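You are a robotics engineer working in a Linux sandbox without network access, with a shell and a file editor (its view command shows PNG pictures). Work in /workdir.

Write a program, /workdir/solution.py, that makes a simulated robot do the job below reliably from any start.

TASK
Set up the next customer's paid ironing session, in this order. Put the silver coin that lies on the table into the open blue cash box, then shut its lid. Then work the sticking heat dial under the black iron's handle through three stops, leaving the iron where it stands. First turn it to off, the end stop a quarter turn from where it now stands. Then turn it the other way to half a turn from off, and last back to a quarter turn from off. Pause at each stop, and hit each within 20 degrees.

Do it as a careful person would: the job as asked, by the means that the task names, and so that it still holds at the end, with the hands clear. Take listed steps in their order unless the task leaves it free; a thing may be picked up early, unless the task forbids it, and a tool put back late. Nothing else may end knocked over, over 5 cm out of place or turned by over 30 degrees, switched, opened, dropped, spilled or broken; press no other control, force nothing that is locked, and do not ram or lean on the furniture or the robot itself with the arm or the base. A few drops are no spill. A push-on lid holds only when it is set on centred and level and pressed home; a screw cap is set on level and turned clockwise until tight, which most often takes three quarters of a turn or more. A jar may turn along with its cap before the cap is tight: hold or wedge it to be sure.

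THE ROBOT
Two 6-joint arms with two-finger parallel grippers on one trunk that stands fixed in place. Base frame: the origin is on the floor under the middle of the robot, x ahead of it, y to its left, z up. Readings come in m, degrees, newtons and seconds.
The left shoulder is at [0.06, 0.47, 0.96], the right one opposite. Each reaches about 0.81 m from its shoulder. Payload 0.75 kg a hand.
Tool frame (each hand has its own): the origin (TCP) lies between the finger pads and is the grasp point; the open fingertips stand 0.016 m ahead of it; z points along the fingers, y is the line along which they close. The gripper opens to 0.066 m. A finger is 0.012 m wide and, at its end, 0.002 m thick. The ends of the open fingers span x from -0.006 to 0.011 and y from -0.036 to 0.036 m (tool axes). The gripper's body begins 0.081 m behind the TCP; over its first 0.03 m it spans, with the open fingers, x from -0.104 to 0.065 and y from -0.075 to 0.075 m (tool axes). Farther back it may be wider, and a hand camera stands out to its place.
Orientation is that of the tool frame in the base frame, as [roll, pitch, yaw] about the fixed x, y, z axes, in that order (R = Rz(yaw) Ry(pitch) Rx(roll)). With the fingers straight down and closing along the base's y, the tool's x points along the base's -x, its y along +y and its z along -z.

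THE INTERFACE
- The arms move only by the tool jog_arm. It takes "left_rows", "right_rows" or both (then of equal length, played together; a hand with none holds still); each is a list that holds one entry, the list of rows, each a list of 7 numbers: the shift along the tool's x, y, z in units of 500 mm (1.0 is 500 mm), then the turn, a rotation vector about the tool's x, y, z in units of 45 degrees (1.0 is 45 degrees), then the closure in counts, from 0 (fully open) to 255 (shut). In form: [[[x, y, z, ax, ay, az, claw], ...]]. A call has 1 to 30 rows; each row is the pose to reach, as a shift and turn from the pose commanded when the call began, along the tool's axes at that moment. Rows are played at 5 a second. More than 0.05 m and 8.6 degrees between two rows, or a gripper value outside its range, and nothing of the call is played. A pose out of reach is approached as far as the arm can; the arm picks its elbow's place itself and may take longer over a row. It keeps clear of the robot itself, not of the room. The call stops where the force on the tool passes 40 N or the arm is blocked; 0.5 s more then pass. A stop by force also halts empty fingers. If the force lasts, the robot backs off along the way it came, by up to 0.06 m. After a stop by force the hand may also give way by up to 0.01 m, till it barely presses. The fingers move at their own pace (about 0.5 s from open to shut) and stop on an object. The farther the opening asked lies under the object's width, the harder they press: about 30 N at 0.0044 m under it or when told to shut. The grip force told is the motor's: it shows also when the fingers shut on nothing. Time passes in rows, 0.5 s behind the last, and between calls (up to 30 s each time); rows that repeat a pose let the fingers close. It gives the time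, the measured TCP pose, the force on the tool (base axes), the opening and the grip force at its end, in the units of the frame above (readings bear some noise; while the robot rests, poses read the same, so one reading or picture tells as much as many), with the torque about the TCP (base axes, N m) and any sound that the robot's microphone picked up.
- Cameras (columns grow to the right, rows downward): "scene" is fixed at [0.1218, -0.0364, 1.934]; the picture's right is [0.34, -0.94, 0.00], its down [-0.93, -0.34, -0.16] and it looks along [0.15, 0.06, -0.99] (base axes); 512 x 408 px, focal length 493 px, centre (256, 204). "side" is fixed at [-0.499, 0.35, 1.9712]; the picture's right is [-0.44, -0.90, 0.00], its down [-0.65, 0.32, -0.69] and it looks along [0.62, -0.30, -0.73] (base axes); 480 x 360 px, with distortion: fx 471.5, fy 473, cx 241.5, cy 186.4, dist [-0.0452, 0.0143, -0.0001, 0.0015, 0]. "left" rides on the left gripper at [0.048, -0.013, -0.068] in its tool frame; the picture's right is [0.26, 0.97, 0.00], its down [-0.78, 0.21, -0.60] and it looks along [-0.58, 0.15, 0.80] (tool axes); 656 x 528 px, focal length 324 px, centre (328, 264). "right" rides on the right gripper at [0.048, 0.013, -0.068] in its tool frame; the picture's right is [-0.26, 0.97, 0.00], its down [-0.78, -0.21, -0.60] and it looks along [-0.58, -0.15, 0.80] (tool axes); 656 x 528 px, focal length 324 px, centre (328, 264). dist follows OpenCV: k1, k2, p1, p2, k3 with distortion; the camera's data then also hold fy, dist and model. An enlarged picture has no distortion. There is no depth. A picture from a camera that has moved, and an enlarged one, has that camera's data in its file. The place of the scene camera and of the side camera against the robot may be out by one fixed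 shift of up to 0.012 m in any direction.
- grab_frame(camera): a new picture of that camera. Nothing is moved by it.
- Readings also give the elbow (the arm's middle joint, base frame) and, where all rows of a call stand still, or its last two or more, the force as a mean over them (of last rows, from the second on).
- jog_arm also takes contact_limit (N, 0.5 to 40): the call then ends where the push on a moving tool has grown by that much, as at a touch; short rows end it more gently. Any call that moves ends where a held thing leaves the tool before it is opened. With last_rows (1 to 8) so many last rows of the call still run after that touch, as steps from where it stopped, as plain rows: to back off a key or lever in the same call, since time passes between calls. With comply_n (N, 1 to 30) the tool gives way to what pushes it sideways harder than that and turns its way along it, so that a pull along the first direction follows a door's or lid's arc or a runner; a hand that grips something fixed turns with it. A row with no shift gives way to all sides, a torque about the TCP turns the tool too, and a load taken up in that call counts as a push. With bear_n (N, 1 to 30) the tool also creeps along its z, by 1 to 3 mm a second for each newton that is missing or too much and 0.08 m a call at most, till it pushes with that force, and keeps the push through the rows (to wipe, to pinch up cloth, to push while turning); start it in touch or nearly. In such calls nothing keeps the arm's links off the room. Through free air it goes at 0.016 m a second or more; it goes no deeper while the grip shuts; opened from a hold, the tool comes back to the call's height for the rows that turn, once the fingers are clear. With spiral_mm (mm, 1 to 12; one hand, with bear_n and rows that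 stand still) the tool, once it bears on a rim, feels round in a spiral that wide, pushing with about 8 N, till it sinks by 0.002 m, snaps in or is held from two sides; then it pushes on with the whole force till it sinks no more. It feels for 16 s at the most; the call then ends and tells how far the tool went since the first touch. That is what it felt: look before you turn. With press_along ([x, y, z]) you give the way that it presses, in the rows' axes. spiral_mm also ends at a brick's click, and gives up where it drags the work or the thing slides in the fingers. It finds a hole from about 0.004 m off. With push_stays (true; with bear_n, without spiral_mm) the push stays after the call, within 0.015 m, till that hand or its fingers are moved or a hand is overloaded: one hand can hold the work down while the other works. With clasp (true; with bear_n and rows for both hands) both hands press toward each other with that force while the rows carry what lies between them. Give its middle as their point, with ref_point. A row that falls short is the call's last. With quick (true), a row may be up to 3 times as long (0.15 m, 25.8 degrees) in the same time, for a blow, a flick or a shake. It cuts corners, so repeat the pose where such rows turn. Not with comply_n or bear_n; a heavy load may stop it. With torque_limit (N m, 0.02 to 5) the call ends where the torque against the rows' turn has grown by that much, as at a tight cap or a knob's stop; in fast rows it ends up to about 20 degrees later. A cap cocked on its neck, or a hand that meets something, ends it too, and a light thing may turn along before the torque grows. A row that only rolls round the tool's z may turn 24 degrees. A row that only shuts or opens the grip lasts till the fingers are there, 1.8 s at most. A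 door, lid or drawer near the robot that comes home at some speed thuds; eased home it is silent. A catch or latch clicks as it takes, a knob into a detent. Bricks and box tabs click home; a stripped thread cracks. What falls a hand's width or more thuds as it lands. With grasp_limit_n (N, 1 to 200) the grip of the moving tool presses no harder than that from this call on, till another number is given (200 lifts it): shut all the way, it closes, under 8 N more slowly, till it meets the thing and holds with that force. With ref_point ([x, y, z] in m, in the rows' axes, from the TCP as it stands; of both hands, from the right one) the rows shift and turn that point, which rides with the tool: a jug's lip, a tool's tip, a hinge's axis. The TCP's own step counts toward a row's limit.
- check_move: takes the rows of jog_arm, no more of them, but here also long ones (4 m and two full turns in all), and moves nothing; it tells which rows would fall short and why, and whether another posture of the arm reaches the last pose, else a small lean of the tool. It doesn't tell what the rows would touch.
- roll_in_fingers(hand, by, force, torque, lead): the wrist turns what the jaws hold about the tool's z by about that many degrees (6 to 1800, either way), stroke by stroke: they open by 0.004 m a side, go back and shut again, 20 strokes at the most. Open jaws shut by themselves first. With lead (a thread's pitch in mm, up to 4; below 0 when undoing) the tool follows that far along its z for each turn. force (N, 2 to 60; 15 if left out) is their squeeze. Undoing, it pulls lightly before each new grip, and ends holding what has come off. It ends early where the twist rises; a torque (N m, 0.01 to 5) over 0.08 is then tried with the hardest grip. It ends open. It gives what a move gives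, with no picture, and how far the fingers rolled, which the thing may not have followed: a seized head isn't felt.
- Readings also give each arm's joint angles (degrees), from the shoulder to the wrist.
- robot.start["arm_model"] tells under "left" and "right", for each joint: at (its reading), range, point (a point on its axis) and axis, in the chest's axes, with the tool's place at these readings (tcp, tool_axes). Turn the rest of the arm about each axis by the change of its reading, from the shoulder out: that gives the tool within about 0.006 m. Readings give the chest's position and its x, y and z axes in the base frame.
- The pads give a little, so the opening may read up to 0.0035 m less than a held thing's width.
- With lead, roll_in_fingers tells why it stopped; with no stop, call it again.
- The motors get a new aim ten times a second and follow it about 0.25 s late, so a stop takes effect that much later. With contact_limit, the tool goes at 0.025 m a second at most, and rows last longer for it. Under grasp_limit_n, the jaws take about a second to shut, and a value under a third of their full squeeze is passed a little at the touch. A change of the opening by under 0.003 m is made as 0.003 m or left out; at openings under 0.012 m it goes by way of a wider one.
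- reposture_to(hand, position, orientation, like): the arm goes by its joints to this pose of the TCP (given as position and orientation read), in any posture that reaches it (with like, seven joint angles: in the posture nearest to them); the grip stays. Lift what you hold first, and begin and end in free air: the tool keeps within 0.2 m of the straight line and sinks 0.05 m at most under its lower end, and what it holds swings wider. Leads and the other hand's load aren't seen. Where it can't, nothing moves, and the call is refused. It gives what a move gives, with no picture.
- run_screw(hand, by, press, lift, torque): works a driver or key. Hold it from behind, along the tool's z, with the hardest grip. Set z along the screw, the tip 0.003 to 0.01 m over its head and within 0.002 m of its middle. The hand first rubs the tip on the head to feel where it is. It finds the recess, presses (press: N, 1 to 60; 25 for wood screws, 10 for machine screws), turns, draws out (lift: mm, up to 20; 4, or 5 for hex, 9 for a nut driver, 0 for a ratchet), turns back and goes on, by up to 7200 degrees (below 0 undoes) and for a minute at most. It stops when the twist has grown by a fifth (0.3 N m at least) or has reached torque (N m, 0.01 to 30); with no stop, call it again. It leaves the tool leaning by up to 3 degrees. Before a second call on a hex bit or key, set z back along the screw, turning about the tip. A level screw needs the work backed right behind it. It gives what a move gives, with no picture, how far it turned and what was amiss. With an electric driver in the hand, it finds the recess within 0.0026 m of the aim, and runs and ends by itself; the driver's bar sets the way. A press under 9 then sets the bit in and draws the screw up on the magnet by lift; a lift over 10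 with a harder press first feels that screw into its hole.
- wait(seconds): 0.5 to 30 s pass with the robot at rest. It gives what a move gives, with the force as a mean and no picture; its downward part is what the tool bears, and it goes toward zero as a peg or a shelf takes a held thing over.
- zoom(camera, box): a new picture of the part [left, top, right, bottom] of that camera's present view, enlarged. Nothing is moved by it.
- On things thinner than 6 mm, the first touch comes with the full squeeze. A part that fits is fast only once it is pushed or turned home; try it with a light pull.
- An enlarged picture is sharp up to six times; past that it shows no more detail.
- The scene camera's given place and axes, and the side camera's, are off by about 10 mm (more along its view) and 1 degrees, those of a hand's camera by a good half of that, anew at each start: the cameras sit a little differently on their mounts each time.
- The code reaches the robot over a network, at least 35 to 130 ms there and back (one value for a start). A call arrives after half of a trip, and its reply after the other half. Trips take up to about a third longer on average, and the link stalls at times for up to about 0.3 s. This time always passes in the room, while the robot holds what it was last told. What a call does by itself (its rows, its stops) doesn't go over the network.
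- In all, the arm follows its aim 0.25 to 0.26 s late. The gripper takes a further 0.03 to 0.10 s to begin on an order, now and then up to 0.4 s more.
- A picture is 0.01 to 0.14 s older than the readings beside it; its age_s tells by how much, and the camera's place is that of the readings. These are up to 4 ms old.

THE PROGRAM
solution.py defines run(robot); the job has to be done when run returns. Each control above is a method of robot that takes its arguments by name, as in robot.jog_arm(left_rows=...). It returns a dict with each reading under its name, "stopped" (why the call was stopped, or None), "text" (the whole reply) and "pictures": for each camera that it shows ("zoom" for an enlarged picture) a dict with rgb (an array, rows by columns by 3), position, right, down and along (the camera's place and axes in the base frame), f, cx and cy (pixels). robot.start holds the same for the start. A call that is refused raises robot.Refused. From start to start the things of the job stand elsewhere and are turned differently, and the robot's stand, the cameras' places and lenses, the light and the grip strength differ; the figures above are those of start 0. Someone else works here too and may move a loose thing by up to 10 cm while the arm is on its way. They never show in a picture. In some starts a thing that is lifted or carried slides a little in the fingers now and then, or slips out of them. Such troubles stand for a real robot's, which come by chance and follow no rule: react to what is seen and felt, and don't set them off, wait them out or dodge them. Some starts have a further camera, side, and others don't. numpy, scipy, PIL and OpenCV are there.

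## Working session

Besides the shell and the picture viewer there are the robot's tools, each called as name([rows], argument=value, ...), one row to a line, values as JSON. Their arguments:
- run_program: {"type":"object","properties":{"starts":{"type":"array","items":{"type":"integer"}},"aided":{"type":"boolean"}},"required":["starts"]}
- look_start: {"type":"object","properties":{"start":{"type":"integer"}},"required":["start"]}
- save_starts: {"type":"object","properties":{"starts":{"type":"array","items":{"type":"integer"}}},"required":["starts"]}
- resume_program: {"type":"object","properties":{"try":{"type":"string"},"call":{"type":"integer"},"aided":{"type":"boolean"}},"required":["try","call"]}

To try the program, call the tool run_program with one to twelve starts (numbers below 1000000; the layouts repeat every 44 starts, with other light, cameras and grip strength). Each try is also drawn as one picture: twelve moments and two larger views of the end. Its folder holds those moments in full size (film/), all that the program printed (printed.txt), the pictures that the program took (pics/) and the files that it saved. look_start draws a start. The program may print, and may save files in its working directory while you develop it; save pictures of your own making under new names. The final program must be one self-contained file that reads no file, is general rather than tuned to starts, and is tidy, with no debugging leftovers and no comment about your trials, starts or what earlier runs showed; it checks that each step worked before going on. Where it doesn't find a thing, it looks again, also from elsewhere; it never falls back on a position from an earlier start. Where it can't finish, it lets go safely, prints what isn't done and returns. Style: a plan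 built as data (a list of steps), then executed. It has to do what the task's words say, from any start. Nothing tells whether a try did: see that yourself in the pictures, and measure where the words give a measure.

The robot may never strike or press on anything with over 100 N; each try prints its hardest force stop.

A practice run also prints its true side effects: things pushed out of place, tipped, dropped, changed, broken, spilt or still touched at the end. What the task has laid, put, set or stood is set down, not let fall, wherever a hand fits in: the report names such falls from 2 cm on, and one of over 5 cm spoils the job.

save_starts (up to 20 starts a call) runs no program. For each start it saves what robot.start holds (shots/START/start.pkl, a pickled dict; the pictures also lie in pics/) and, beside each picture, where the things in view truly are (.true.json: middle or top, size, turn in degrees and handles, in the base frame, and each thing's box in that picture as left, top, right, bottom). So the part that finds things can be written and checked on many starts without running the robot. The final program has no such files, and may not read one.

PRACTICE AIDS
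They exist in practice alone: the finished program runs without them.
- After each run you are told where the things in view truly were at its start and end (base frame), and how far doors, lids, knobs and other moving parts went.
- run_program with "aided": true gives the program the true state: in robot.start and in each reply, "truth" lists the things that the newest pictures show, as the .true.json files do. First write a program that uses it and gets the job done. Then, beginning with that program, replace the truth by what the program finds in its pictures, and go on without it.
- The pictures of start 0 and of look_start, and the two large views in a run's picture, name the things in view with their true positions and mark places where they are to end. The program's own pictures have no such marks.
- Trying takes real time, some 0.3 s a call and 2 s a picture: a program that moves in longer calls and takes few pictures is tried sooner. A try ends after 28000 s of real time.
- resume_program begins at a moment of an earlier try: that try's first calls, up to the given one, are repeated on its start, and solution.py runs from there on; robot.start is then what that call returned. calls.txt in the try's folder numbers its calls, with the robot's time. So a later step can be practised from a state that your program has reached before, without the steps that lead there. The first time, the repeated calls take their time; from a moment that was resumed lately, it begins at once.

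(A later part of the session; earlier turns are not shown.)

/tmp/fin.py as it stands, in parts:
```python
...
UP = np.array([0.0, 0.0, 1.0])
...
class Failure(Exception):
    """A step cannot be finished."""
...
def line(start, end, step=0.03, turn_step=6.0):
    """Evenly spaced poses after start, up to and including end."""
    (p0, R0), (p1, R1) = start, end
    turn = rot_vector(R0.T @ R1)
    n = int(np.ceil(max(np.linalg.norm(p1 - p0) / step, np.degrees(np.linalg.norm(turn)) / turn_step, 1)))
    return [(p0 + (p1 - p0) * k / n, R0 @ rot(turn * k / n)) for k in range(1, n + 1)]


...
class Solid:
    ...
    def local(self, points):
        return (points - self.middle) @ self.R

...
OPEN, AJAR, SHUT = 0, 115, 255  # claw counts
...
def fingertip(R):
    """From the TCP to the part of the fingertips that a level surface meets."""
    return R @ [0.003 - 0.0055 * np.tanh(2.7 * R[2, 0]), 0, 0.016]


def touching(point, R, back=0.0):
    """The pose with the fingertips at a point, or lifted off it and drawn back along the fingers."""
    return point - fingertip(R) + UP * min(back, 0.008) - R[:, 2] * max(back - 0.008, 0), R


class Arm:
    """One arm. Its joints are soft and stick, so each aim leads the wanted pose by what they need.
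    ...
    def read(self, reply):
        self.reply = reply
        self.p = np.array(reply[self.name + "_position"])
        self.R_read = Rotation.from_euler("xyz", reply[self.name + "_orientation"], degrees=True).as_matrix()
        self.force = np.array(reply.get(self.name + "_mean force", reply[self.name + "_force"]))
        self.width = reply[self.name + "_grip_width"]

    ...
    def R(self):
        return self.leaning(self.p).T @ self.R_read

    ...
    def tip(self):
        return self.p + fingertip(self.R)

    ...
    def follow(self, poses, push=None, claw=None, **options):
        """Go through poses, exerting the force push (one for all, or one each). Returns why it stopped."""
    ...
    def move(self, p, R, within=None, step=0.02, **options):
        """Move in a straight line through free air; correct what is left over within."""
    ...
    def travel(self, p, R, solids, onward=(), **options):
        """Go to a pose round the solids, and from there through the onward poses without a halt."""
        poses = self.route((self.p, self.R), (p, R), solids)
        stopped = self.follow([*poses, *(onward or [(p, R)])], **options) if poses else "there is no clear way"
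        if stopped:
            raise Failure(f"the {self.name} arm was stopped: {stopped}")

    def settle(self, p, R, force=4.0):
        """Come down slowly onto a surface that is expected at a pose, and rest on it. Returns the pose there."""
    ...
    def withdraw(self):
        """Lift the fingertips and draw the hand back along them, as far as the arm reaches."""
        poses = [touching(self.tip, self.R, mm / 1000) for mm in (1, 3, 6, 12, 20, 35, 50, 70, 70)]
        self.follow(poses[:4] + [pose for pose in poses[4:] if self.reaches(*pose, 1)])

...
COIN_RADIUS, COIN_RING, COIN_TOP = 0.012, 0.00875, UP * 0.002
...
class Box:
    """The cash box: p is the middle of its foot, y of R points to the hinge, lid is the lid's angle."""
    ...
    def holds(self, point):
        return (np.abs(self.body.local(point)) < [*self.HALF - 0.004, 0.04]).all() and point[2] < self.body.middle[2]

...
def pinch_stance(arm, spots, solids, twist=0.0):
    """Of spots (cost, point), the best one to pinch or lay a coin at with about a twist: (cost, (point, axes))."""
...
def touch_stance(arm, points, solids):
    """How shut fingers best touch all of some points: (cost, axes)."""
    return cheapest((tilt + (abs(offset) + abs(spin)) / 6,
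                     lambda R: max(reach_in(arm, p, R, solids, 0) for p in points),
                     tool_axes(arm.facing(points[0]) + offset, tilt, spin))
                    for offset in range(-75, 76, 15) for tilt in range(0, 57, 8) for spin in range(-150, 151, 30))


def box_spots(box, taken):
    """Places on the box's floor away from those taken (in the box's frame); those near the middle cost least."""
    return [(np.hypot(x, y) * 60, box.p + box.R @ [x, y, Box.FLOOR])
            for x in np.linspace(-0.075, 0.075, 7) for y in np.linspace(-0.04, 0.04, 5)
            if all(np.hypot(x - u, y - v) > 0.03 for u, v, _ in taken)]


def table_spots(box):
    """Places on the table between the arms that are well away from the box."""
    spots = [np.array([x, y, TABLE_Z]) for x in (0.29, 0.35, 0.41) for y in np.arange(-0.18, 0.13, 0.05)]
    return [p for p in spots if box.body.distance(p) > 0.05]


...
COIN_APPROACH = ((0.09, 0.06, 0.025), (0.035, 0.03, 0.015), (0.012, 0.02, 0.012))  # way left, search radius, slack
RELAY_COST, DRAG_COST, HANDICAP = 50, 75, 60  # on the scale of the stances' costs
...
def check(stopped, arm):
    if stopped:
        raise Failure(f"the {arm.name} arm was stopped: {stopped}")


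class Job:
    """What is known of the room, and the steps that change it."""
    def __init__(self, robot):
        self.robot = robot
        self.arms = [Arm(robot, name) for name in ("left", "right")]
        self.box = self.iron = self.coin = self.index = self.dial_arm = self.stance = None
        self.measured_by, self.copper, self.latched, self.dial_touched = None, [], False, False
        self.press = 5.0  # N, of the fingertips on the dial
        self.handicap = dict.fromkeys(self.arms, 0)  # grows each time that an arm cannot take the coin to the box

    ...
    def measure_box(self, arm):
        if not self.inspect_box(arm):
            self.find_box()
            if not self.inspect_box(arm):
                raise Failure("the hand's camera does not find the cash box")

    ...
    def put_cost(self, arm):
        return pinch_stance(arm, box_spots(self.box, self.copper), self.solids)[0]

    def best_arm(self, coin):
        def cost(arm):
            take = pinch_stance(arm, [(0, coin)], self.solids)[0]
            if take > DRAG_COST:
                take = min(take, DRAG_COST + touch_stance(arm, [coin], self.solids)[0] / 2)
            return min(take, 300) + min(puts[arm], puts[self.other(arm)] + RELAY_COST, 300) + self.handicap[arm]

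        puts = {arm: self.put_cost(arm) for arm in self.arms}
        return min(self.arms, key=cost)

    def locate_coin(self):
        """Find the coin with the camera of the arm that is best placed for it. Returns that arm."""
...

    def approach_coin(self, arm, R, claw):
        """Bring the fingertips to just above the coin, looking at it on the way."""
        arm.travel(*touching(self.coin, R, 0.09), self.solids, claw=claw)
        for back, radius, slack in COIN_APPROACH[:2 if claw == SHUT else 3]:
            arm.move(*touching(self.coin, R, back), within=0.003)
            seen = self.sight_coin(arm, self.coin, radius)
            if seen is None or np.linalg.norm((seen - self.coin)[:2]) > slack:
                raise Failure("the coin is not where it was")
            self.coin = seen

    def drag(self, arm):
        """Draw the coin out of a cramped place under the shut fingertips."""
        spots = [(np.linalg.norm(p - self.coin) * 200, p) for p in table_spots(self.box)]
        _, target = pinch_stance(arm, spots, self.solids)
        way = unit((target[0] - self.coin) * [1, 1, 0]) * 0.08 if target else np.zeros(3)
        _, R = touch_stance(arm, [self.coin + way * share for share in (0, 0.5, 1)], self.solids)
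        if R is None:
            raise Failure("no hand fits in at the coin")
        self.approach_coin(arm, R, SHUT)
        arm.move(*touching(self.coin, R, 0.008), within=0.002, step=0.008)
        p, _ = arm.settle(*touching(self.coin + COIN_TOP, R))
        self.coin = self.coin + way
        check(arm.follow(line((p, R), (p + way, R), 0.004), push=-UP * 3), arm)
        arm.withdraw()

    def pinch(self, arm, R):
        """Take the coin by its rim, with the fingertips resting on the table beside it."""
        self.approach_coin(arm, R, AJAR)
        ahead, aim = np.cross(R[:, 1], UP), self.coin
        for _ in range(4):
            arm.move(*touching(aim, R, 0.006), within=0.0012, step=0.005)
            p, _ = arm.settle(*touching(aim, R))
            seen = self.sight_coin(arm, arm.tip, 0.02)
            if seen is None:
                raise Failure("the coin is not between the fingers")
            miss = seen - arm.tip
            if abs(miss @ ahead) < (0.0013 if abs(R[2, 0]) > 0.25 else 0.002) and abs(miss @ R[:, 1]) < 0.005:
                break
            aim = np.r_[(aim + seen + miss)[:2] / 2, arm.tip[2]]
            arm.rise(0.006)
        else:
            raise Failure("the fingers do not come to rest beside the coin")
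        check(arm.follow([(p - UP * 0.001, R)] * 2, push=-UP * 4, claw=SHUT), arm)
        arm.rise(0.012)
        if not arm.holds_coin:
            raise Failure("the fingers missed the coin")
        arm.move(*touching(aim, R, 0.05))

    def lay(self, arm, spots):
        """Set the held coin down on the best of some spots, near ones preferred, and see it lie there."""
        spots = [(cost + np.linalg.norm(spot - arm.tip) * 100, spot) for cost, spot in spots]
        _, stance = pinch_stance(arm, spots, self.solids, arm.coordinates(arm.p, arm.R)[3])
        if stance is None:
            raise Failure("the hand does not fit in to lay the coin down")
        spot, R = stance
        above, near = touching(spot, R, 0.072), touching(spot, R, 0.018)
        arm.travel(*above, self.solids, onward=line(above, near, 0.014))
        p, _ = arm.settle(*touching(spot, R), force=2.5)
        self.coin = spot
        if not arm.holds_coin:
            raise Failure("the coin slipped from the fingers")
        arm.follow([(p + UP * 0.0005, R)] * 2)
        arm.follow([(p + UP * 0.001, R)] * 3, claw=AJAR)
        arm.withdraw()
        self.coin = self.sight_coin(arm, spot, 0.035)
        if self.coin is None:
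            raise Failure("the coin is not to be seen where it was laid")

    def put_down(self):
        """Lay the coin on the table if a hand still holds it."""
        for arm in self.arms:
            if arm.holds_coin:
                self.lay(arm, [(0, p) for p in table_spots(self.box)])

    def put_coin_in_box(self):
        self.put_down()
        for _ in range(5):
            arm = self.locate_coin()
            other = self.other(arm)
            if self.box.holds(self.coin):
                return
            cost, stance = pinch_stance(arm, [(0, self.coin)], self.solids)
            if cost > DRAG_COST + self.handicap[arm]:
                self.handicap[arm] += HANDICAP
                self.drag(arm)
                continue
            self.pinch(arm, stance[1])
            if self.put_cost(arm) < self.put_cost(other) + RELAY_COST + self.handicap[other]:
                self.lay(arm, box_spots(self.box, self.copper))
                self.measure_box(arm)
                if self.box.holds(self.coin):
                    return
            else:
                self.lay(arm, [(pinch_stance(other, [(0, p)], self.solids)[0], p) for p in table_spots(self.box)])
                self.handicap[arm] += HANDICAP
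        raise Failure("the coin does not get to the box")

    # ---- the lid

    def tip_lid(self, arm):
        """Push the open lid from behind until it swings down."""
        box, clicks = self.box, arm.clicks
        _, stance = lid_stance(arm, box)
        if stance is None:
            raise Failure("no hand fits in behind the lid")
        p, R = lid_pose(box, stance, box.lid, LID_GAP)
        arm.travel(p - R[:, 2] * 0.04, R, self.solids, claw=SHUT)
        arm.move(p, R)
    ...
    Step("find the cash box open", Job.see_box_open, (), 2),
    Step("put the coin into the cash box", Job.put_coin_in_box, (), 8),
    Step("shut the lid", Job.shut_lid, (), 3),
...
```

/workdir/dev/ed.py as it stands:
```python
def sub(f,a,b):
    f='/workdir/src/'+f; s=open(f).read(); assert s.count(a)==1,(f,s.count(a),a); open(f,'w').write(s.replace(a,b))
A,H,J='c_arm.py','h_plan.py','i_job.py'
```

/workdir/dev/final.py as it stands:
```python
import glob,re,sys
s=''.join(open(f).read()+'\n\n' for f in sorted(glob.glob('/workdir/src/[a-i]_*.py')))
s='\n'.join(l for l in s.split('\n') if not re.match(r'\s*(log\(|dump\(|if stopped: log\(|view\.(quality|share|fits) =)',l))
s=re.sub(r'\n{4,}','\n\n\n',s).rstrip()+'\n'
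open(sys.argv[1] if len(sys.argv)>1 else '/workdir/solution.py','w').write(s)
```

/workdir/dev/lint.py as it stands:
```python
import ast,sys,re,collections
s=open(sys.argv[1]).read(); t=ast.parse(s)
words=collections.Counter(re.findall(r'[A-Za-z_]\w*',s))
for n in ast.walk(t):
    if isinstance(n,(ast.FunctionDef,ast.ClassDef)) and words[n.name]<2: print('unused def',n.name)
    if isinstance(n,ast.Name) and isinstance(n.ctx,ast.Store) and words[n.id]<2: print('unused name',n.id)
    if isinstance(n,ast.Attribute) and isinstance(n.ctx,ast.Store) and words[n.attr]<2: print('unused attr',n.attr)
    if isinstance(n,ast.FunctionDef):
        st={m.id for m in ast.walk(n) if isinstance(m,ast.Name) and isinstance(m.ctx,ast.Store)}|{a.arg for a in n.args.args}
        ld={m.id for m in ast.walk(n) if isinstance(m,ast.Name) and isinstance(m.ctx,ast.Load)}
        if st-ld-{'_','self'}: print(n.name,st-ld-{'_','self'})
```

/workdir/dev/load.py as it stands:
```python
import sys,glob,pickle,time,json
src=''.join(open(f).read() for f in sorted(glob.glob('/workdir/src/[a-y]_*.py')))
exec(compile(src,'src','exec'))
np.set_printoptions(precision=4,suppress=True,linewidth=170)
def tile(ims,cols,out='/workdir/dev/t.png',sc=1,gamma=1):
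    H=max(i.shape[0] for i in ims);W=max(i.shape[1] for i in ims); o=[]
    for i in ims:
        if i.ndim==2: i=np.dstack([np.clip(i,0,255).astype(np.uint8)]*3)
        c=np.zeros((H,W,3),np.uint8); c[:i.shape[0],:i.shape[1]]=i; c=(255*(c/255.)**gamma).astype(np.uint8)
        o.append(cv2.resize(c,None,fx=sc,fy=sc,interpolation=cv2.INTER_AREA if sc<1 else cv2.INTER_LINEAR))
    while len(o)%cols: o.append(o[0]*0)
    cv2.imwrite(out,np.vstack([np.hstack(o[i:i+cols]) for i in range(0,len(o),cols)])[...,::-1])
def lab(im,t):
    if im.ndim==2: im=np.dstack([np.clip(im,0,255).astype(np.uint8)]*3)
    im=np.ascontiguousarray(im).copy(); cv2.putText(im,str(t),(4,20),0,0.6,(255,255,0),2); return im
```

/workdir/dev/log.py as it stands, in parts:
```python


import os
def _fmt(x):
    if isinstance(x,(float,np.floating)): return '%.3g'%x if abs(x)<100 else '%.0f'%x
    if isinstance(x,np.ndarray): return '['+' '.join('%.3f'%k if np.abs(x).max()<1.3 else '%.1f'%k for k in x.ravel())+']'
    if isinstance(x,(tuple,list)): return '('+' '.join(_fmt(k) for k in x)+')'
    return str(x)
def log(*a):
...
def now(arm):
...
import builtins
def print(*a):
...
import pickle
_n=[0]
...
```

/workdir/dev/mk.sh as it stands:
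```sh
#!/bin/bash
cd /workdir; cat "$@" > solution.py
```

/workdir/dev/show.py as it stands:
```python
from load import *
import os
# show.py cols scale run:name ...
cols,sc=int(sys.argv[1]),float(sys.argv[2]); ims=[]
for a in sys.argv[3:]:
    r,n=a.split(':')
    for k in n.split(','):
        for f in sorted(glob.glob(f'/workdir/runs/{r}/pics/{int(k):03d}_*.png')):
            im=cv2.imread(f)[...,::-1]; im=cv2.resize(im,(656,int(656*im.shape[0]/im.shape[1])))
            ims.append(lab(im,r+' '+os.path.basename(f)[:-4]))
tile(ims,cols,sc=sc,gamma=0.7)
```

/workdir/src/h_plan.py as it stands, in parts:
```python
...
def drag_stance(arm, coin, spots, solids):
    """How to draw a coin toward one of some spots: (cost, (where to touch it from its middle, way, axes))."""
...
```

```bash
cd /workdir/dev; cat > /tmp/e.py <<'EOF'
from ed import *
def cut(f,a,b,new=''):
    f='/workdir/src/'+f; s=open(f).read(); i=s.index(a); j=s.index(b,i) if b else len(s); open(f,'w').write(s[:i]+new+s[j:])
sub(J,'''        self.press = 5.0''','''        self.laid, self.patience = False, 5  # whether the coin was set down; rounds left to take it out of the box
        self.press = 5.0''')
sub(J,'''    def best_arm(self, coin):
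''','''    def drag_stance(self, arm, coin):
        spots = [p for _, p in box_spots(self.box, self.copper)] if self.box.holds(coin) else table_spots(self.box)
        return drag_stance(arm, coin, spots, self.solids)

    def best_arm(self, coin):
''')
sub(J,'''DRAG_COST + touch_stance(arm, [coin], self.solids)[0] / 2)''','''DRAG_COST + self.drag_stance(arm, coin)[0] / 2)''')
cut(J,'    def drag(self, arm):','    def pinch(','''    def drag(self, arm, offset, way, R):
        """Draw the coin out of a cramped place under the shut fingertips."""
        log("drag", arm.name, way, R[:, 2])
        self.approach_coin(arm, R, SHUT, offset)
        arm.move(*touching(self.coin + offset, R, 0.008), within=0.002, step=0.008)
        p, _ = arm.settle(*touching(self.coin + offset + COIN_TOP, R))
        self.coin = self.coin + way
        check(arm.follow(line((p, R), (p + way, R), 0.004), push=-UP * 3), arm)
        arm.withdraw()

''')
cut(J,'    def approach_coin','            seen =','''    def approach_coin(self, arm, R, claw, offset=0):
        """Bring the fingertips to just above the coin, looking at it on the way."""
        arm.travel(*touching(self.coin + offset, R, 0.09), self.solids, claw=claw)
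        for back, radius, slack in COIN_APPROACH[:2 if claw == SHUT else 3]:
            arm.move(*touching(self.coin + offset, R, back), within=0.003)
''')
sub(J,'''        check(arm.follow([(p - UP * 0.001, R)] * 2, push=-UP * 4, claw=SHUT), arm)
''','''        self.laid = False
        check(arm.follow([(p - UP * 0.001, R)] * 2, push=-UP * 4, claw=SHUT), arm)
''')
sub(J,'''        arm.travel(*above, self.solids, onward=line(above, near, 0.014))
        p, _ = arm.settle(*touching(spot, R), force=2.5)
        log("  rests", (p - touching(spot, R)[0])[2] * 1000, arm.width)
        self.coin = spot
''','''        try:
            arm.travel(*above, self.solids, onward=line(above, near, 0.014))
            p, _ = arm.settle(*touching(spot, R), force=2.5)
        finally:
            self.coin = np.r_[arm.tip[:2], spot[2]]  # held or not, it is below the fingers
        log("  rests", (p - touching(spot, R)[0])[2] * 1000, arm.width)
''')
sub(J,'''        arm.follow([(p + UP * 0.001, R)] * 3, claw=AJAR)
''','''        arm.follow([(p + UP * 0.001, R)] * 3, claw=AJAR)
        self.laid = True
''')
cut(J,'    def put_coin_in_box','    # ---- the lid','''    def put_coin_in_box(self):
        """Get the coin set down in the box. One that slips is taken up again, wherever it has landed."""
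        self.put_down()
        for _ in range(6):
            arm = self.locate_coin()
            other, inside = self.other(arm), self.box.holds(self.coin)
            self.patience -= inside
            if inside and (self.laid or self.patience < 0):
                if not self.laid:
                    print("The coin fell into the box and could not be taken up again to be set down.")
                return
            cost, stance = pinch_stance(arm, [(0, self.coin)], self.solids)
            log("pinch", arm.name, cost, stance and np.degrees(np.arcsin(-stance[1][2, 0])), self.box.body.local(self.coin))
            if cost > DRAG_COST + self.handicap[arm]:
                self.handicap[arm] += HANDICAP
                _, dragging = self.drag_stance(arm, self.coin)
                if dragging:
                    self.drag(arm, *dragging)
                    continue
            if stance is None:
                raise Failure("no hand fits in at the coin")
            self.pinch(arm, stance[1])
            if inside or self.put_cost(arm) < self.put_cost(other) + RELAY_COST + self.handicap[other]:
                self.lay(arm, box_spots(self.box, self.copper))
                self.measure_box(arm)
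                if self.box.holds(self.coin):
                    return
            else:
                self.lay(arm, [(pinch_stance(other, [(0, p)], self.solids)[0], p) for p in table_spots(self.box)])
                self.handicap[arm] += HANDICAP
        raise Failure("the coin does not get to the box")

''')
sub(J,'''Job.put_coin_in_box, (), 8)''','''Job.put_coin_in_box, (), 10)''')
EOF
python3 -c "import sys; sys.path.insert(0,'.'); exec(open('/tmp/e.py').read())"
cat > test_drop.py <<'EOF'


_follow=Arm.follow; _st={'done':False}
_rng=np.random.default_rng(int.from_bytes(os.urandom(4),'little'))
_lay=Job.lay
def _newlay(self,arm,spots):
    _st['box']=self.box; return _lay(self,arm,spots)
Job.lay=_newlay
def _f(self,poses,*a,**k):
    if self.holds_coin and len(poses)>8 and not _st['done'] and 'box' in _st:
        box=_st['box']; tips=np.array([p+fingertip(R) for p,R in poses]); loc=box.body.local(tips)
        d=(np.abs(loc[:,:2])-Box.HALF).max(1)
        if d[-1]<-0.01 and d[0]>0:
            want=_rng.uniform(-0.035,0.03) if tips[:,2].max()<0.95 else _rng.uniform(-0.03,0.09)
            want=np.clip(want,d[-1]+0.001,d[0]-0.001); i=int(np.argmax(d<want)); f=(d[i-1]-want)/(d[i-1]-d[i])
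            end=(poses[i-1][0]*(1-f)+poses[i][0]*f,poses[i][1]); _st['done']=True
            _follow(self,list(poses[:i])+[end,end]); _follow(self,[end]*3,claw=AJAR); _follow(self,[end]*3,claw=SHUT)
            log('DROP',want,box.body.local(self.tip))
            return 'dropped on purpose'
    return _follow(self,poses,*a,**k)
Arm.follow=_f
PLAN=PLAN[:4]+[PLAN[-1]]
EOF
python3 final.py /tmp/fin.py; python3 lint.py /tmp/fin.py; cd ..; dev/mk.sh src/[a-i]_*.py dev/log.py dev/test_drop.py; python3 -m py_compile solution.py
```

```text
(no output)
```

run_program(starts=[48,49,50,52,53,54,55,57,59,60], aided=true)

```text
start 48: the program ran to its end; ended at 135 s after 71 calls; force stops 0; side effects: none; picture: runs/047_start48/film.png
truly, at the start (base frame, m): coin middle [0.292, -0.023, 0.781], turned 109.0 degrees; cash box middle [0.354, 0.295, 0.806], turned 7.0 degrees; cash box lid middle [0.337, 0.424, 0.914], turned to 105.0 degrees (shut 0.0, open 105.0); iron's heat dial middle [0.57, -0.194, 0.832], turned to 90.0 degrees (shut 0.0, open 270.0); coin middle [0.296, 0.293, 0.785], turned 17.0 degrees; cream trousers middle [0.553, -0.67, 0.775], its own corners (two of the hem, then the upper outer ends) [[0.186, -0.904, 0.754], [0.299, -1.092, 0.754], [0.928, -0.334, 0.782], [0.795, -0.227, 0.786]], the middle of its top edge [0.861, -0.281, 0.791], 56% lying open; iron rest middle [0.56, 0.6, 0.793], turned -90.0 degrees; iron middle [0.575, -0.18, 0.834], turned 69.0 degrees
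truly, at the end (base frame, m): coin middle [0.353, 0.292, 0.785], turned 122.0 degrees; cash box middle [0.354, 0.295, 0.806], turned 8.0 degrees; cash box lid middle [0.337, 0.424, 0.914], turned to 105.0 degrees (shut 0.0, open 105.0); iron's heat dial middle [0.57, -0.194, 0.832], turned to 90.0 degrees (shut 0.0, open 270.0)
truly, parts that move: cash box lid turns from 0 (shut) to 105 (open) degrees: 105 at the start, 105 to 105 on the way, 105 at the end; iron's heat dial turns from 0 (shut) to 270 (open) degrees: 90 at the start, 90 to 90 on the way, 90 at the end
Trying to put the coin into the cash box: the left arm was stopped: dropped on purpose.
Done.

start 49: the program ran to its end; ended at 234 s after 127 calls; force stops 0; side effects: none; picture: runs/047_start49/film.png
truly, at the start (base frame, m): coin middle [0.465, 0.068, 0.781], turned 45.0 degrees; cash box middle [0.431, 0.288, 0.806], turned 91.0 degrees; cash box lid middle [0.301, 0.286, 0.914], turned to 105.0 degrees (shut 0.0, open 105.0); iron's heat dial middle [0.586, -0.183, 0.832], turned to 90.0 degrees (shut 0.0, open 270.0); coin middle [0.427, 0.231, 0.785], turned 100.0 degrees
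truly, at the end (base frame, m): coin middle [0.437, 0.295, 0.785], turned 70.0 degrees; cash box middle [0.432, 0.287, 0.806], turned 90.0 degrees; cash box lid middle [0.302, 0.287, 0.914], turned to 105.0 degrees (shut 0.0, open 105.0); iron's heat dial middle [0.586, -0.183, 0.832], turned to 90.0 degrees (shut 0.0, open 270.0)
truly, parts that move: cash box lid turns from 0 (shut) to 105 (open) degrees: 105 at the start, 105 to 105 on the way, 105 at the end; iron's heat dial turns from 0 (shut) to 270 (open) degrees: 90 at the start, 90 to 90 on the way, 90 at the end
Trying to put the coin into the cash box: the left arm was stopped: dropped on purpose.
Trying to put the coin into the cash box: the left arm was stopped: stopped in row 1 (left hand): the held thing left the tool; the commanded pose is now the measured one.
Trying to put the coin into the cash box: the coin is not where it was.
Trying to put the coin into the cash box: the left arm was stopped: stopped in row 11 (left hand): the held thing left the tool; the commanded pose is now the measured one.
Done.

start 50: the program ran to its end; ended at 292 s after 147 calls; force stops 0; side effects: coin was dropped, not set down; coin was let fall 6 cm into its place; picture: runs/047_start50/film.png
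truly, at the start (base frame, m): coin middle [0.455, -0.124, 0.781], turned -100.0 degrees; cash box middle [0.44, 0.16, 0.806], turned 29.0 degrees; cash box lid middle [0.377, 0.273, 0.914], turned to 105.0 degrees (shut 0.0, open 105.0); iron's heat dial middle [0.644, -0.172, 0.832], turned to 90.0 degrees (shut 0.0, open 270.0); coin middle [0.387, 0.136, 0.785], turned 38.0 degrees
truly, at the end (base frame, m): coin middle [0.388, 0.065, 0.785], turned -58.0 degrees; cash box middle [0.44, 0.16, 0.806], turned 29.0 degrees; cash box lid middle [0.377, 0.274, 0.914], turned to 105.0 degrees (shut 0.0, open 105.0); iron's heat dial middle [0.644, -0.172, 0.832], turned to 90.0 degrees (shut 0.0, open 270.0)
truly, parts that move: cash box lid turns from 0 (shut) to 105 (open) degrees: 105 at the start, 105 to 105 on the way, 105 at the end; iron's heat dial turns from 0 (shut) to 270 (open) degrees: 90 at the start, 90 to 90 on the way, 90 at the end
Trying to put the coin into the cash box: the left arm was stopped: dropped on purpose.
The coin fell into the box and could not be taken up again to be set down.
Done.

start 52: the program ran to its end; ended at 363 s after 92 calls; force stops 0; side effects: coin was dropped, not set down; coin was let fall 22 cm into its place; picture: runs/047_start52/film.png
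truly, at the start (base frame, m): coin middle [0.298, 0.07, 0.781], turned 21.0 degrees; cash box middle [0.369, 0.307, 0.806], turned 144.0 degrees; cash box lid middle [0.293, 0.201, 0.914], turned to 105.0 degrees (shut 0.0, open 105.0); iron's heat dial middle [0.6, -0.267, 0.832], turned to 90.0 degrees (shut 0.0, open 270.0); coin middle [0.413, 0.269, 0.785], turned 154.0 degrees
truly, at the end (base frame, m): coin middle [0.354, 0.172, 0.781], turned 170.0 degrees; cash box middle [0.369, 0.307, 0.807], turned 144.0 degrees; cash box lid middle [0.293, 0.201, 0.914], turned to 105.0 degrees (shut 0.0, open 105.0); iron's heat dial middle [0.6, -0.267, 0.832], turned to 90.0 degrees (shut 0.0, open 270.0)
truly, parts that move: cash box lid turns from 0 (shut) to 105 (open) degrees: 105 at the start, 105 to 105 on the way, 105 at the end; iron's heat dial turns from 0 (shut) to 270 (open) degrees: 90 at the start, 90 to 90 on the way, 90 at the end
Trying to put the coin into the cash box: the left arm was stopped: dropped on purpose.
Trying to put the coin into the cash box: no hand fits in at the coin.
Trying to put the coin into the cash box: no hand fits in at the coin.
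Trying to put the coin into the cash box: no hand fits in at the coin.
Trying to put the coin into the cash box: no hand fits in at the coin.
Trying to put the coin into the cash box: no hand fits in at the coin.
Trying to put the coin into the cash box: no hand fits in at the coin.
Trying to put the coin into the cash box: no hand fits in at the coin.
Trying to put the coin into the cash box: no hand fits in at the coin.
Trying to put the coin into the cash box: no hand fits in at the coin.
Not done: put the coin into the cash box; take the hands clear.

start 53: the program ran to its end; ended at 353 s after 126 calls; force stops 0; side effects: none; picture: runs/047_start53/film.png
truly, at the start (base frame, m): coin middle [0.466, -0.04, 0.781], turned 12.0 degrees; cash box middle [0.36, 0.21, 0.806], turned 81.0 degrees; cash box lid middle [0.232, 0.23, 0.914], turned to 105.0 degrees (shut 0.0, open 105.0); iron's heat dial middle [0.62, -0.336, 0.832], turned to 90.0 degrees (shut 0.0, open 270.0); coin middle [0.346, 0.154, 0.785], turned 91.0 degrees
truly, at the end (base frame, m): coin middle [0.359, 0.213, 0.785], turned 63.0 degrees; cash box middle [0.36, 0.21, 0.806], turned 81.0 degrees; cash box lid middle [0.232, 0.23, 0.914], turned to 105.0 degrees (shut 0.0, open 105.0); iron's heat dial middle [0.62, -0.336, 0.832], turned to 90.0 degrees (shut 0.0, open 270.0)
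truly, parts that move: cash box lid turns from 0 (shut) to 105 (open) degrees: 105 at the start, 105 to 105 on the way, 105 at the end; iron's heat dial turns from 0 (shut) to 270 (open) degrees: 90 at the start, 90 to 90 on the way, 90 at the end
Trying to put the coin into the cash box: the left arm was stopped: dropped on purpose.
Trying to put the coin into the cash box: no hand fits in at the coin.
Trying to put the coin into the cash box: no hand fits in at the coin.
Trying to put the coin into the cash box: no hand fits in at the coin.
Trying to put the coin into the cash box: no hand fits in at the coin.
Trying to put the coin into the cash box: no hand fits in at the coin.
Trying to put the coin into the cash box: no hand fits in at the coin.
Trying to put the coin into the cash box: no hand fits in at the coin.
Done.

start 54: the program ran to its end; ended at 132 s after 61 calls; force stops 0; side effects: none; picture: runs/047_start54/film.png
truly, at the start (base frame, m): coin middle [0.447, -0.04, 0.781], turned 39.0 degrees; cash box middle [0.333, 0.156, 0.806], turned -56.0 degrees; cash box lid middle [0.441, 0.228, 0.914], turned to 105.0 degrees (shut 0.0, open 105.0); iron's heat dial middle [0.589, -0.285, 0.832], turned to 90.0 degrees (shut 0.0, open 270.0); coin middle [0.305, 0.206, 0.785], turned -47.0 degrees
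truly, at the end (base frame, m): coin middle [0.351, 0.137, 0.785], turned 142.0 degrees; cash box middle [0.333, 0.156, 0.806], turned -56.0 degrees; cash box lid middle [0.441, 0.228, 0.914], turned to 105.0 degrees (shut 0.0, open 105.0); iron's heat dial middle [0.589, -0.285, 0.832], turned to 90.0 degrees (shut 0.0, open 270.0)
truly, parts that move: cash box lid turns from 0 (shut) to 105 (open) degrees: 105 at the start, 105 to 105 on the way, 105 at the end; iron's heat dial turns from 0 (shut) to 270 (open) degrees: 90 at the start, 90 to 90 on the way, 90 at the end
Trying to put the coin into the cash box: the left arm was stopped: dropped on purpose.
Done.

start 55: the program ran to its end; ended at 148 s after 71 calls; force stops 0; side effects: none; picture: runs/047_start55/film.png
truly, at the start (base frame, m): coin middle [0.423, -0.102, 0.781], turned 159.0 degrees; cash box middle [0.342, 0.256, 0.806], turned -41.0 degrees; cash box lid middle [0.428, 0.353, 0.914], turned to 105.0 degrees (shut 0.0, open 105.0); iron's heat dial middle [0.577, -0.234, 0.832], turned to 90.0 degrees (shut 0.0, open 270.0); coin middle [0.302, 0.298, 0.785], turned -32.0 degrees
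truly, at the end (base frame, m): coin middle [0.337, 0.248, 0.785], turned 128.0 degrees; cash box middle [0.346, 0.254, 0.806], turned -41.0 degrees; cash box lid middle [0.431, 0.352, 0.914], turned to 105.0 degrees (shut 0.0, open 105.0); iron's heat dial middle [0.577, -0.234, 0.832], turned to 90.0 degrees (shut 0.0, open 270.0)
truly, parts that move: cash box lid turns from 0 (shut) to 105 (open) degrees: 105 at the start, 105 to 105 on the way, 105 at the end; iron's heat dial turns from 0 (shut) to 270 (open) degrees: 90 at the start, 90 to 90 on the way, 90 at the end
Trying to put the coin into the cash box: the left arm was stopped: dropped on purpose.
Done.

start 57: the program ran to its end; ended at 182 s after 73 calls; force stops 0; side effects: none; picture: runs/047_start57/film.png
truly, at the start (base frame, m): coin middle [0.339, -0.156, 0.781], turned -6.0 degrees; cash box middle [0.412, 0.131, 0.806], turned -93.0 degrees; cash box lid middle [0.542, 0.123, 0.914], turned to 105.0 degrees (shut 0.0, open 105.0); iron's heat dial middle [0.605, -0.36, 0.832], turned to 90.0 degrees (shut 0.0, open 270.0); coin middle [0.421, 0.188, 0.785], turned -84.0 degrees
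truly, at the end (base frame, m): coin middle [0.403, 0.108, 0.785], turned -55.0 degrees; cash box middle [0.412, 0.131, 0.806], turned -94.0 degrees; cash box lid middle [0.542, 0.123, 0.914], turned to 105.0 degrees (shut 0.0, open 105.0); iron's heat dial middle [0.605, -0.36, 0.832], turned to 90.0 degrees (shut 0.0, open 270.0)
truly, parts that move: cash box lid turns from 0 (shut) to 105 (open) degrees: 105 at the start, 105 to 105 on the way, 105 at the end; iron's heat dial turns from 0 (shut) to 270 (open) degrees: 90 at the start, 90 to 90 on the way, 90 at the end
Trying to put the coin into the cash box: the left arm was stopped: dropped on purpose.
Done.

start 59: the program ran to its end; ended at 149 s after 78 calls; force stops 0; side effects: none; picture: runs/047_start59/film.png
truly, at the start (base frame, m): coin middle [0.325, -0.065, 0.781], turned -53.0 degrees; cash box middle [0.419, 0.315, 0.806], turned 9.0 degrees; cash box lid middle [0.399, 0.444, 0.914], turned to 105.0 degrees (shut 0.0, open 105.0); iron's heat dial middle [0.631, -0.18, 0.832], turned to 90.0 degrees (shut 0.0, open 270.0); coin middle [0.362, 0.311, 0.785], turned 18.0 degrees
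truly, at the end (base frame, m): coin middle [0.416, 0.313, 0.785], turned -42.0 degrees; cash box middle [0.419, 0.315, 0.806], turned 9.0 degrees; cash box lid middle [0.399, 0.444, 0.914], turned to 105.0 degrees (shut 0.0, open 105.0); iron's heat dial middle [0.631, -0.18, 0.832], turned to 90.0 degrees (shut 0.0, open 270.0)
truly, parts that move: cash box lid turns from 0 (shut) to 105 (open) degrees: 105 at the start, 105 to 105 on the way, 105 at the end; iron's heat dial turns from 0 (shut) to 270 (open) degrees: 90 at the start, 90 to 90 on the way, 90 at the end
Trying to put the coin into the cash box: the left arm was stopped: dropped on purpose.
Done.

start 60: the program ran to its end; ended at 106 s after 55 calls; force stops 0; side effects: none; picture: runs/047_start60/film.png
truly, at the start (base frame, m): coin middle [0.396, 0.098, 0.781], turned -153.0 degrees; cash box middle [0.418, 0.335, 0.806], turned 100.0 degrees; cash box lid middle [0.29, 0.312, 0.914], turned to 105.0 degrees (shut 0.0, open 105.0); iron's heat dial middle [0.598, -0.317, 0.832], turned to 90.0 degrees (shut 0.0, open 270.0); coin middle [0.423, 0.278, 0.785], turned 109.0 degrees; iron rest middle [0.61, 0.55, 0.793], turned -90.0 degrees
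truly, at the end (base frame, m): coin middle [0.422, 0.336, 0.785], turned -144.0 degrees; cash box middle [0.418, 0.335, 0.806], turned 100.0 degrees; cash box lid middle [0.29, 0.312, 0.914], turned to 105.0 degrees (shut 0.0, open 105.0); iron's heat dial middle [0.598, -0.317, 0.832], turned to 90.0 degrees (shut 0.0, open 270.0)
truly, parts that move: cash box lid turns from 0 (shut) to 105 (open) degrees: 105 at the start, 105 to 105 on the way, 105 at the end; iron's heat dial turns from 0 (shut) to 270 (open) degrees: 90 at the start, 90 to 90 on the way, 90 at the end
Trying to put the coin into the cash box: the left arm was stopped: dropped on purpose.
Done.
```

```bash
cd /workdir; for d in runs/047*; do echo "== $d"; sed -n '/^DROP/,$p' $d/log.txt | grep "DROP\|^pinch\|^drag\|!!\|^lay\|no ring\|candidate\|width" | sed 's/Trying to put the coin into the cash box: //' | cut -c1-95 | head -22; done
```

```text
== runs/047_start48
DROP 0.0169 [-0.005 -0.097 0.052]
!! the left arm was stopped: dropped on purpose.
pinch left 158 40 [-0.009 -0.098 -0.026]
drag left [-0.007 -0.076 -0.000] [0.093 0.396 -0.914]
pinch left 71.1 -15 [-0.010 -0.114 -0.026]
  width 0.023
lay left 27 [0.353 0.294 0.784]
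!! Done.
== runs/047_start49
DROP -0.00237 [-0.119 -0.017 0.050]
!! the left arm was stopped: dropped on purpose.
pinch left inf None [-0.106 -0.002 -0.021]
drag left [-0.010 0.079 -0.000] [0.139 -0.511 -0.848]
pinch left 29.3 5 [-0.040 -0.009 -0.021]
  width 0.0229
lay left 18 [0.437 0.297 0.784]
STOP t: 129.0 | left_position: [0.4441, 0.2608, 0.8518] | left_orientation: [-179.2, 4.3, 151.7
!! the left arm was stopped: stopped in row 1 (left hand): the held thing left the tool; the co
pinch left 14 -0 [-0.028 -0.005 -0.021]
  no ring ((0.14 [0.432 0.222 0.761]))
!! the coin is not where it was.
pinch left 62 15 [0.063 -0.009 -0.020]
  width 0.023
lay left 23 [0.436 0.298 0.784]
STOP t: 180.8 | left_position: [0.4356, 0.3014, 0.8165] | left_orientation: [-179.8, -0.1, -144
!! the left arm was stopped: stopped in row 11 (left hand): the held thing left the tool; the c
pinch left 10.2 -0 [0.007 0.001 -0.022]
  width 0.023
lay left 17 [0.438 0.296 0.784]
!! Done.
== runs/047_start50
DROP -0.0218 [-0.102 -0.053 0.052]
!! the left arm was stopped: dropped on purpose.
  no ring ((0.476 [0.372 0.065 0.801]))
pinch left inf None [-0.101 -0.052 -0.022]
drag left [0.042 0.068 0.000] [-0.151 -0.378 -0.914]
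pinch left inf None [-0.092 -0.051 -0.012]
drag left [0.040 0.069 -0.000] [-0.181 -0.207 -0.961]
pinch left inf None [-0.088 -0.046 -0.018]
drag left [0.031 0.072 -0.000] [-0.096 -0.259 -0.961]
  no ring ((0.483 [0.383 0.063 0.796]))
  no ring ((0.554 [0.382 0.064 0.812]))
pinch left inf None [-0.096 -0.057 -0.012]
drag left [0.038 0.071 -0.000] [-0.150 -0.378 -0.914]
  no ring ((0.623 [0.383 0.063 0.810]))
pinch left inf None [-0.095 -0.058 -0.014]
drag left [0.037 0.071 -0.000] [-0.150 -0.378 -0.914]
!! The coin fell into the box and could not be taken up again to be set down.
!! Done.
== runs/047_start52
DROP 0.0536 [-0.082 0.135 0.215]
!! the left arm was stopped: dropped on purpose.
pinch left inf None [-0.078 0.115 -0.027]
!! no hand fits in at the coin.
pinch right inf None [-0.078 0.115 -0.022]
!! no hand fits in at the coin.
pinch left inf None [-0.076 0.117 -0.027]
!! no hand fits in at the coin.
pinch right inf None [-0.076 0.117 -0.021]
!! no hand fits in at the coin.
pinch left inf None [-0.075 0.119 -0.027]
!! no hand fits in at the coin.
pinch right inf None [-0.075 0.119 -0.022]
!! no hand fits in at the coin.
pinch left inf None [-0.077 0.119 -0.027]
!! no hand fits in at the coin.
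pinch right inf None [-0.077 0.119 -0.019]
!! no hand fits in at the coin.
pinch left inf None [-0.076 0.117 -0.026]
!! no hand fits in at the coin.
!! Not done: put the coin into the cash box; take the hands clear.
== runs/047_start53
DROP 0.00861 [-0.132 -0.086 0.045]
!! the left arm was stopped: dropped on purpose.
pinch left inf None [-0.130 -0.079 -0.025]
!! no hand fits in at the coin.
pinch right inf None [-0.119 -0.087 -0.020]
!! no hand fits in at the coin.
pinch left inf None [-0.125 -0.090 -0.026]
!! no hand fits in at the coin.
  no ring ((0.581 [0.426 0.075 0.782]))
pinch right inf None [-0.124 -0.086 -0.026]
!! no hand fits in at the coin.
pinch left inf None [-0.123 -0.093 -0.024]
!! no hand fits in at the coin.
  no ring ((0.616 [0.426 0.073 0.784]))
pinch right inf None [-0.125 -0.086 -0.024]
!! no hand fits in at the coin.
pinch left inf None [-0.124 -0.077 -0.030]
!! no hand fits in at the coin.
  no ring ((0.523 [0.424 0.070 0.779]))
pinch right 147 40 [-0.130 -0.084 -0.030]
  width 0.0228
lay right 34 [0.350 -0.030 0.780]
== runs/047_start54
DROP -0.00105 [0.124 -0.008 0.046]
!! the left arm was stopped: dropped on purpose.
pinch left 73.8 25 [0.069 -0.014 -0.024]
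  width 0.0229
lay left 22 [0.353 0.135 0.784]
!! Done.
== runs/047_start55
DROP -0.0259 [0.095 -0.036 0.046]
!! the left arm was stopped: dropped on purpose.
pinch left inf None [0.092 -0.034 -0.022]
drag left [-0.027 0.070 -0.000] [0.122 -0.247 -0.961]
pinch left 27.6 -0 [0.032 -0.003 -0.021]
  width 0.023
lay left 18 [0.335 0.251 0.784]
!! Done.
== runs/047_start57
DROP -0.0198 [0.103 -0.002 0.079]
!! the left arm was stopped: dropped on purpose.
pinch left 121 20 [0.098 0.007 -0.020]
drag left [-0.001 0.074 -0.000] [-0.007 -0.407 -0.914]
pinch left 32.6 -0 [0.029 -0.006 -0.023]
  width 0.0229
lay left 19 [0.404 0.112 0.784]
!! Done.
== runs/047_start59
DROP -0.0242 [0.002 -0.058 0.045]
!! the left arm was stopped: dropped on purpose.
pinch left 96.3 20 [0.006 -0.051 -0.021]
drag left [-0.013 0.050 -0.000] [0.051 -0.129 -0.990]
pinch left 19.8 -0 [-0.011 -0.007 -0.025]
  width 0.023
lay left 18 [0.416 0.313 0.784]
!! Done.
== runs/047_start60
DROP 0.00795 [-0.132 0.020 0.053]
!! the left arm was stopped: dropped on purpose.
pinch left 49.9 -15 [-0.162 0.026 -0.025]
  width 0.023
lay left 37 [0.418 0.338 0.784]
!! Done.
```

```bash
cd /workdir; sed -n '/^DROP/,$p' runs/047_start50/log.txt | grep -v "cost\|inspect" | head -24 | cut -c1-100; ls runs/047_start50/pics | grep png | tail -n +14 | head -16 | tr '\n' ' '
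```

```text
DROP -0.0218 [-0.102 -0.053 0.052]
!! Trying to put the coin into the cash box: the left arm was stopped: dropped on purpose.
  box [0.436 0.156 0.780] [2.7 -2.9 0.0] 3
  no ring ((0.476 [0.372 0.065 0.801]))
pinch left inf None [-0.101 -0.052 -0.022]
drag left [0.042 0.068 0.000] [-0.151 -0.378 -0.914]
  ring [0.382 0.072 0.792] [2.0 -1.5 0.0]
  ring [0.382 0.072 0.792] [2.1 -1.2 0.0]
  box [0.434 0.155 0.780] [3.0 -3.0 0.0] 3
  ring [0.382 0.064 0.794] [1.2 -2.9 0.0]
pinch left inf None [-0.092 -0.051 -0.012]
drag left [0.040 0.069 -0.000] [-0.181 -0.207 -0.961]
  ring [0.383 0.067 0.792] [1.5 -2.3 0.0]
  ring [0.383 0.066 0.793] [2.0 -1.7 0.0]
  box [0.436 0.155 0.780] [2.8 -2.8 0.0] 2
  ring [0.384 0.070 0.789] [-1.4 -5.4 0.0]
pinch left inf None [-0.088 -0.046 -0.018]
drag left [0.031 0.072 -0.000] [-0.096 -0.259 -0.961]
  ring [0.384 0.065 0.794] [1.4 -1.4 0.0]
  no ring ((0.483 [0.383 0.063 0.796]))
  box [0.436 0.154 0.780] [3.1 -2.7 0.0] 3
  no ring ((0.554 [0.382 0.064 0.812]))
pinch left inf None [-0.096 -0.057 -0.012]
drag left [0.038 0.071 -0.000] [-0.150 -0.378 -0.914]
038_zoom.png 042_left.png 045_zoom.png 048_zoom.png 052_zoom.png 056_zoom.png 064_zoom.png 075_left.png 077_zoom.png 081_zoom.png 084_zoom.png 096_left.png 098_zoom.png 102_zoom.png 105_zoom.png 116_left.png 
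```

```bash
cd /workdir/dev; python3 show.py 3 0.7 047_start50:45,52,56,77,84,105
```

```text
(no output)
```

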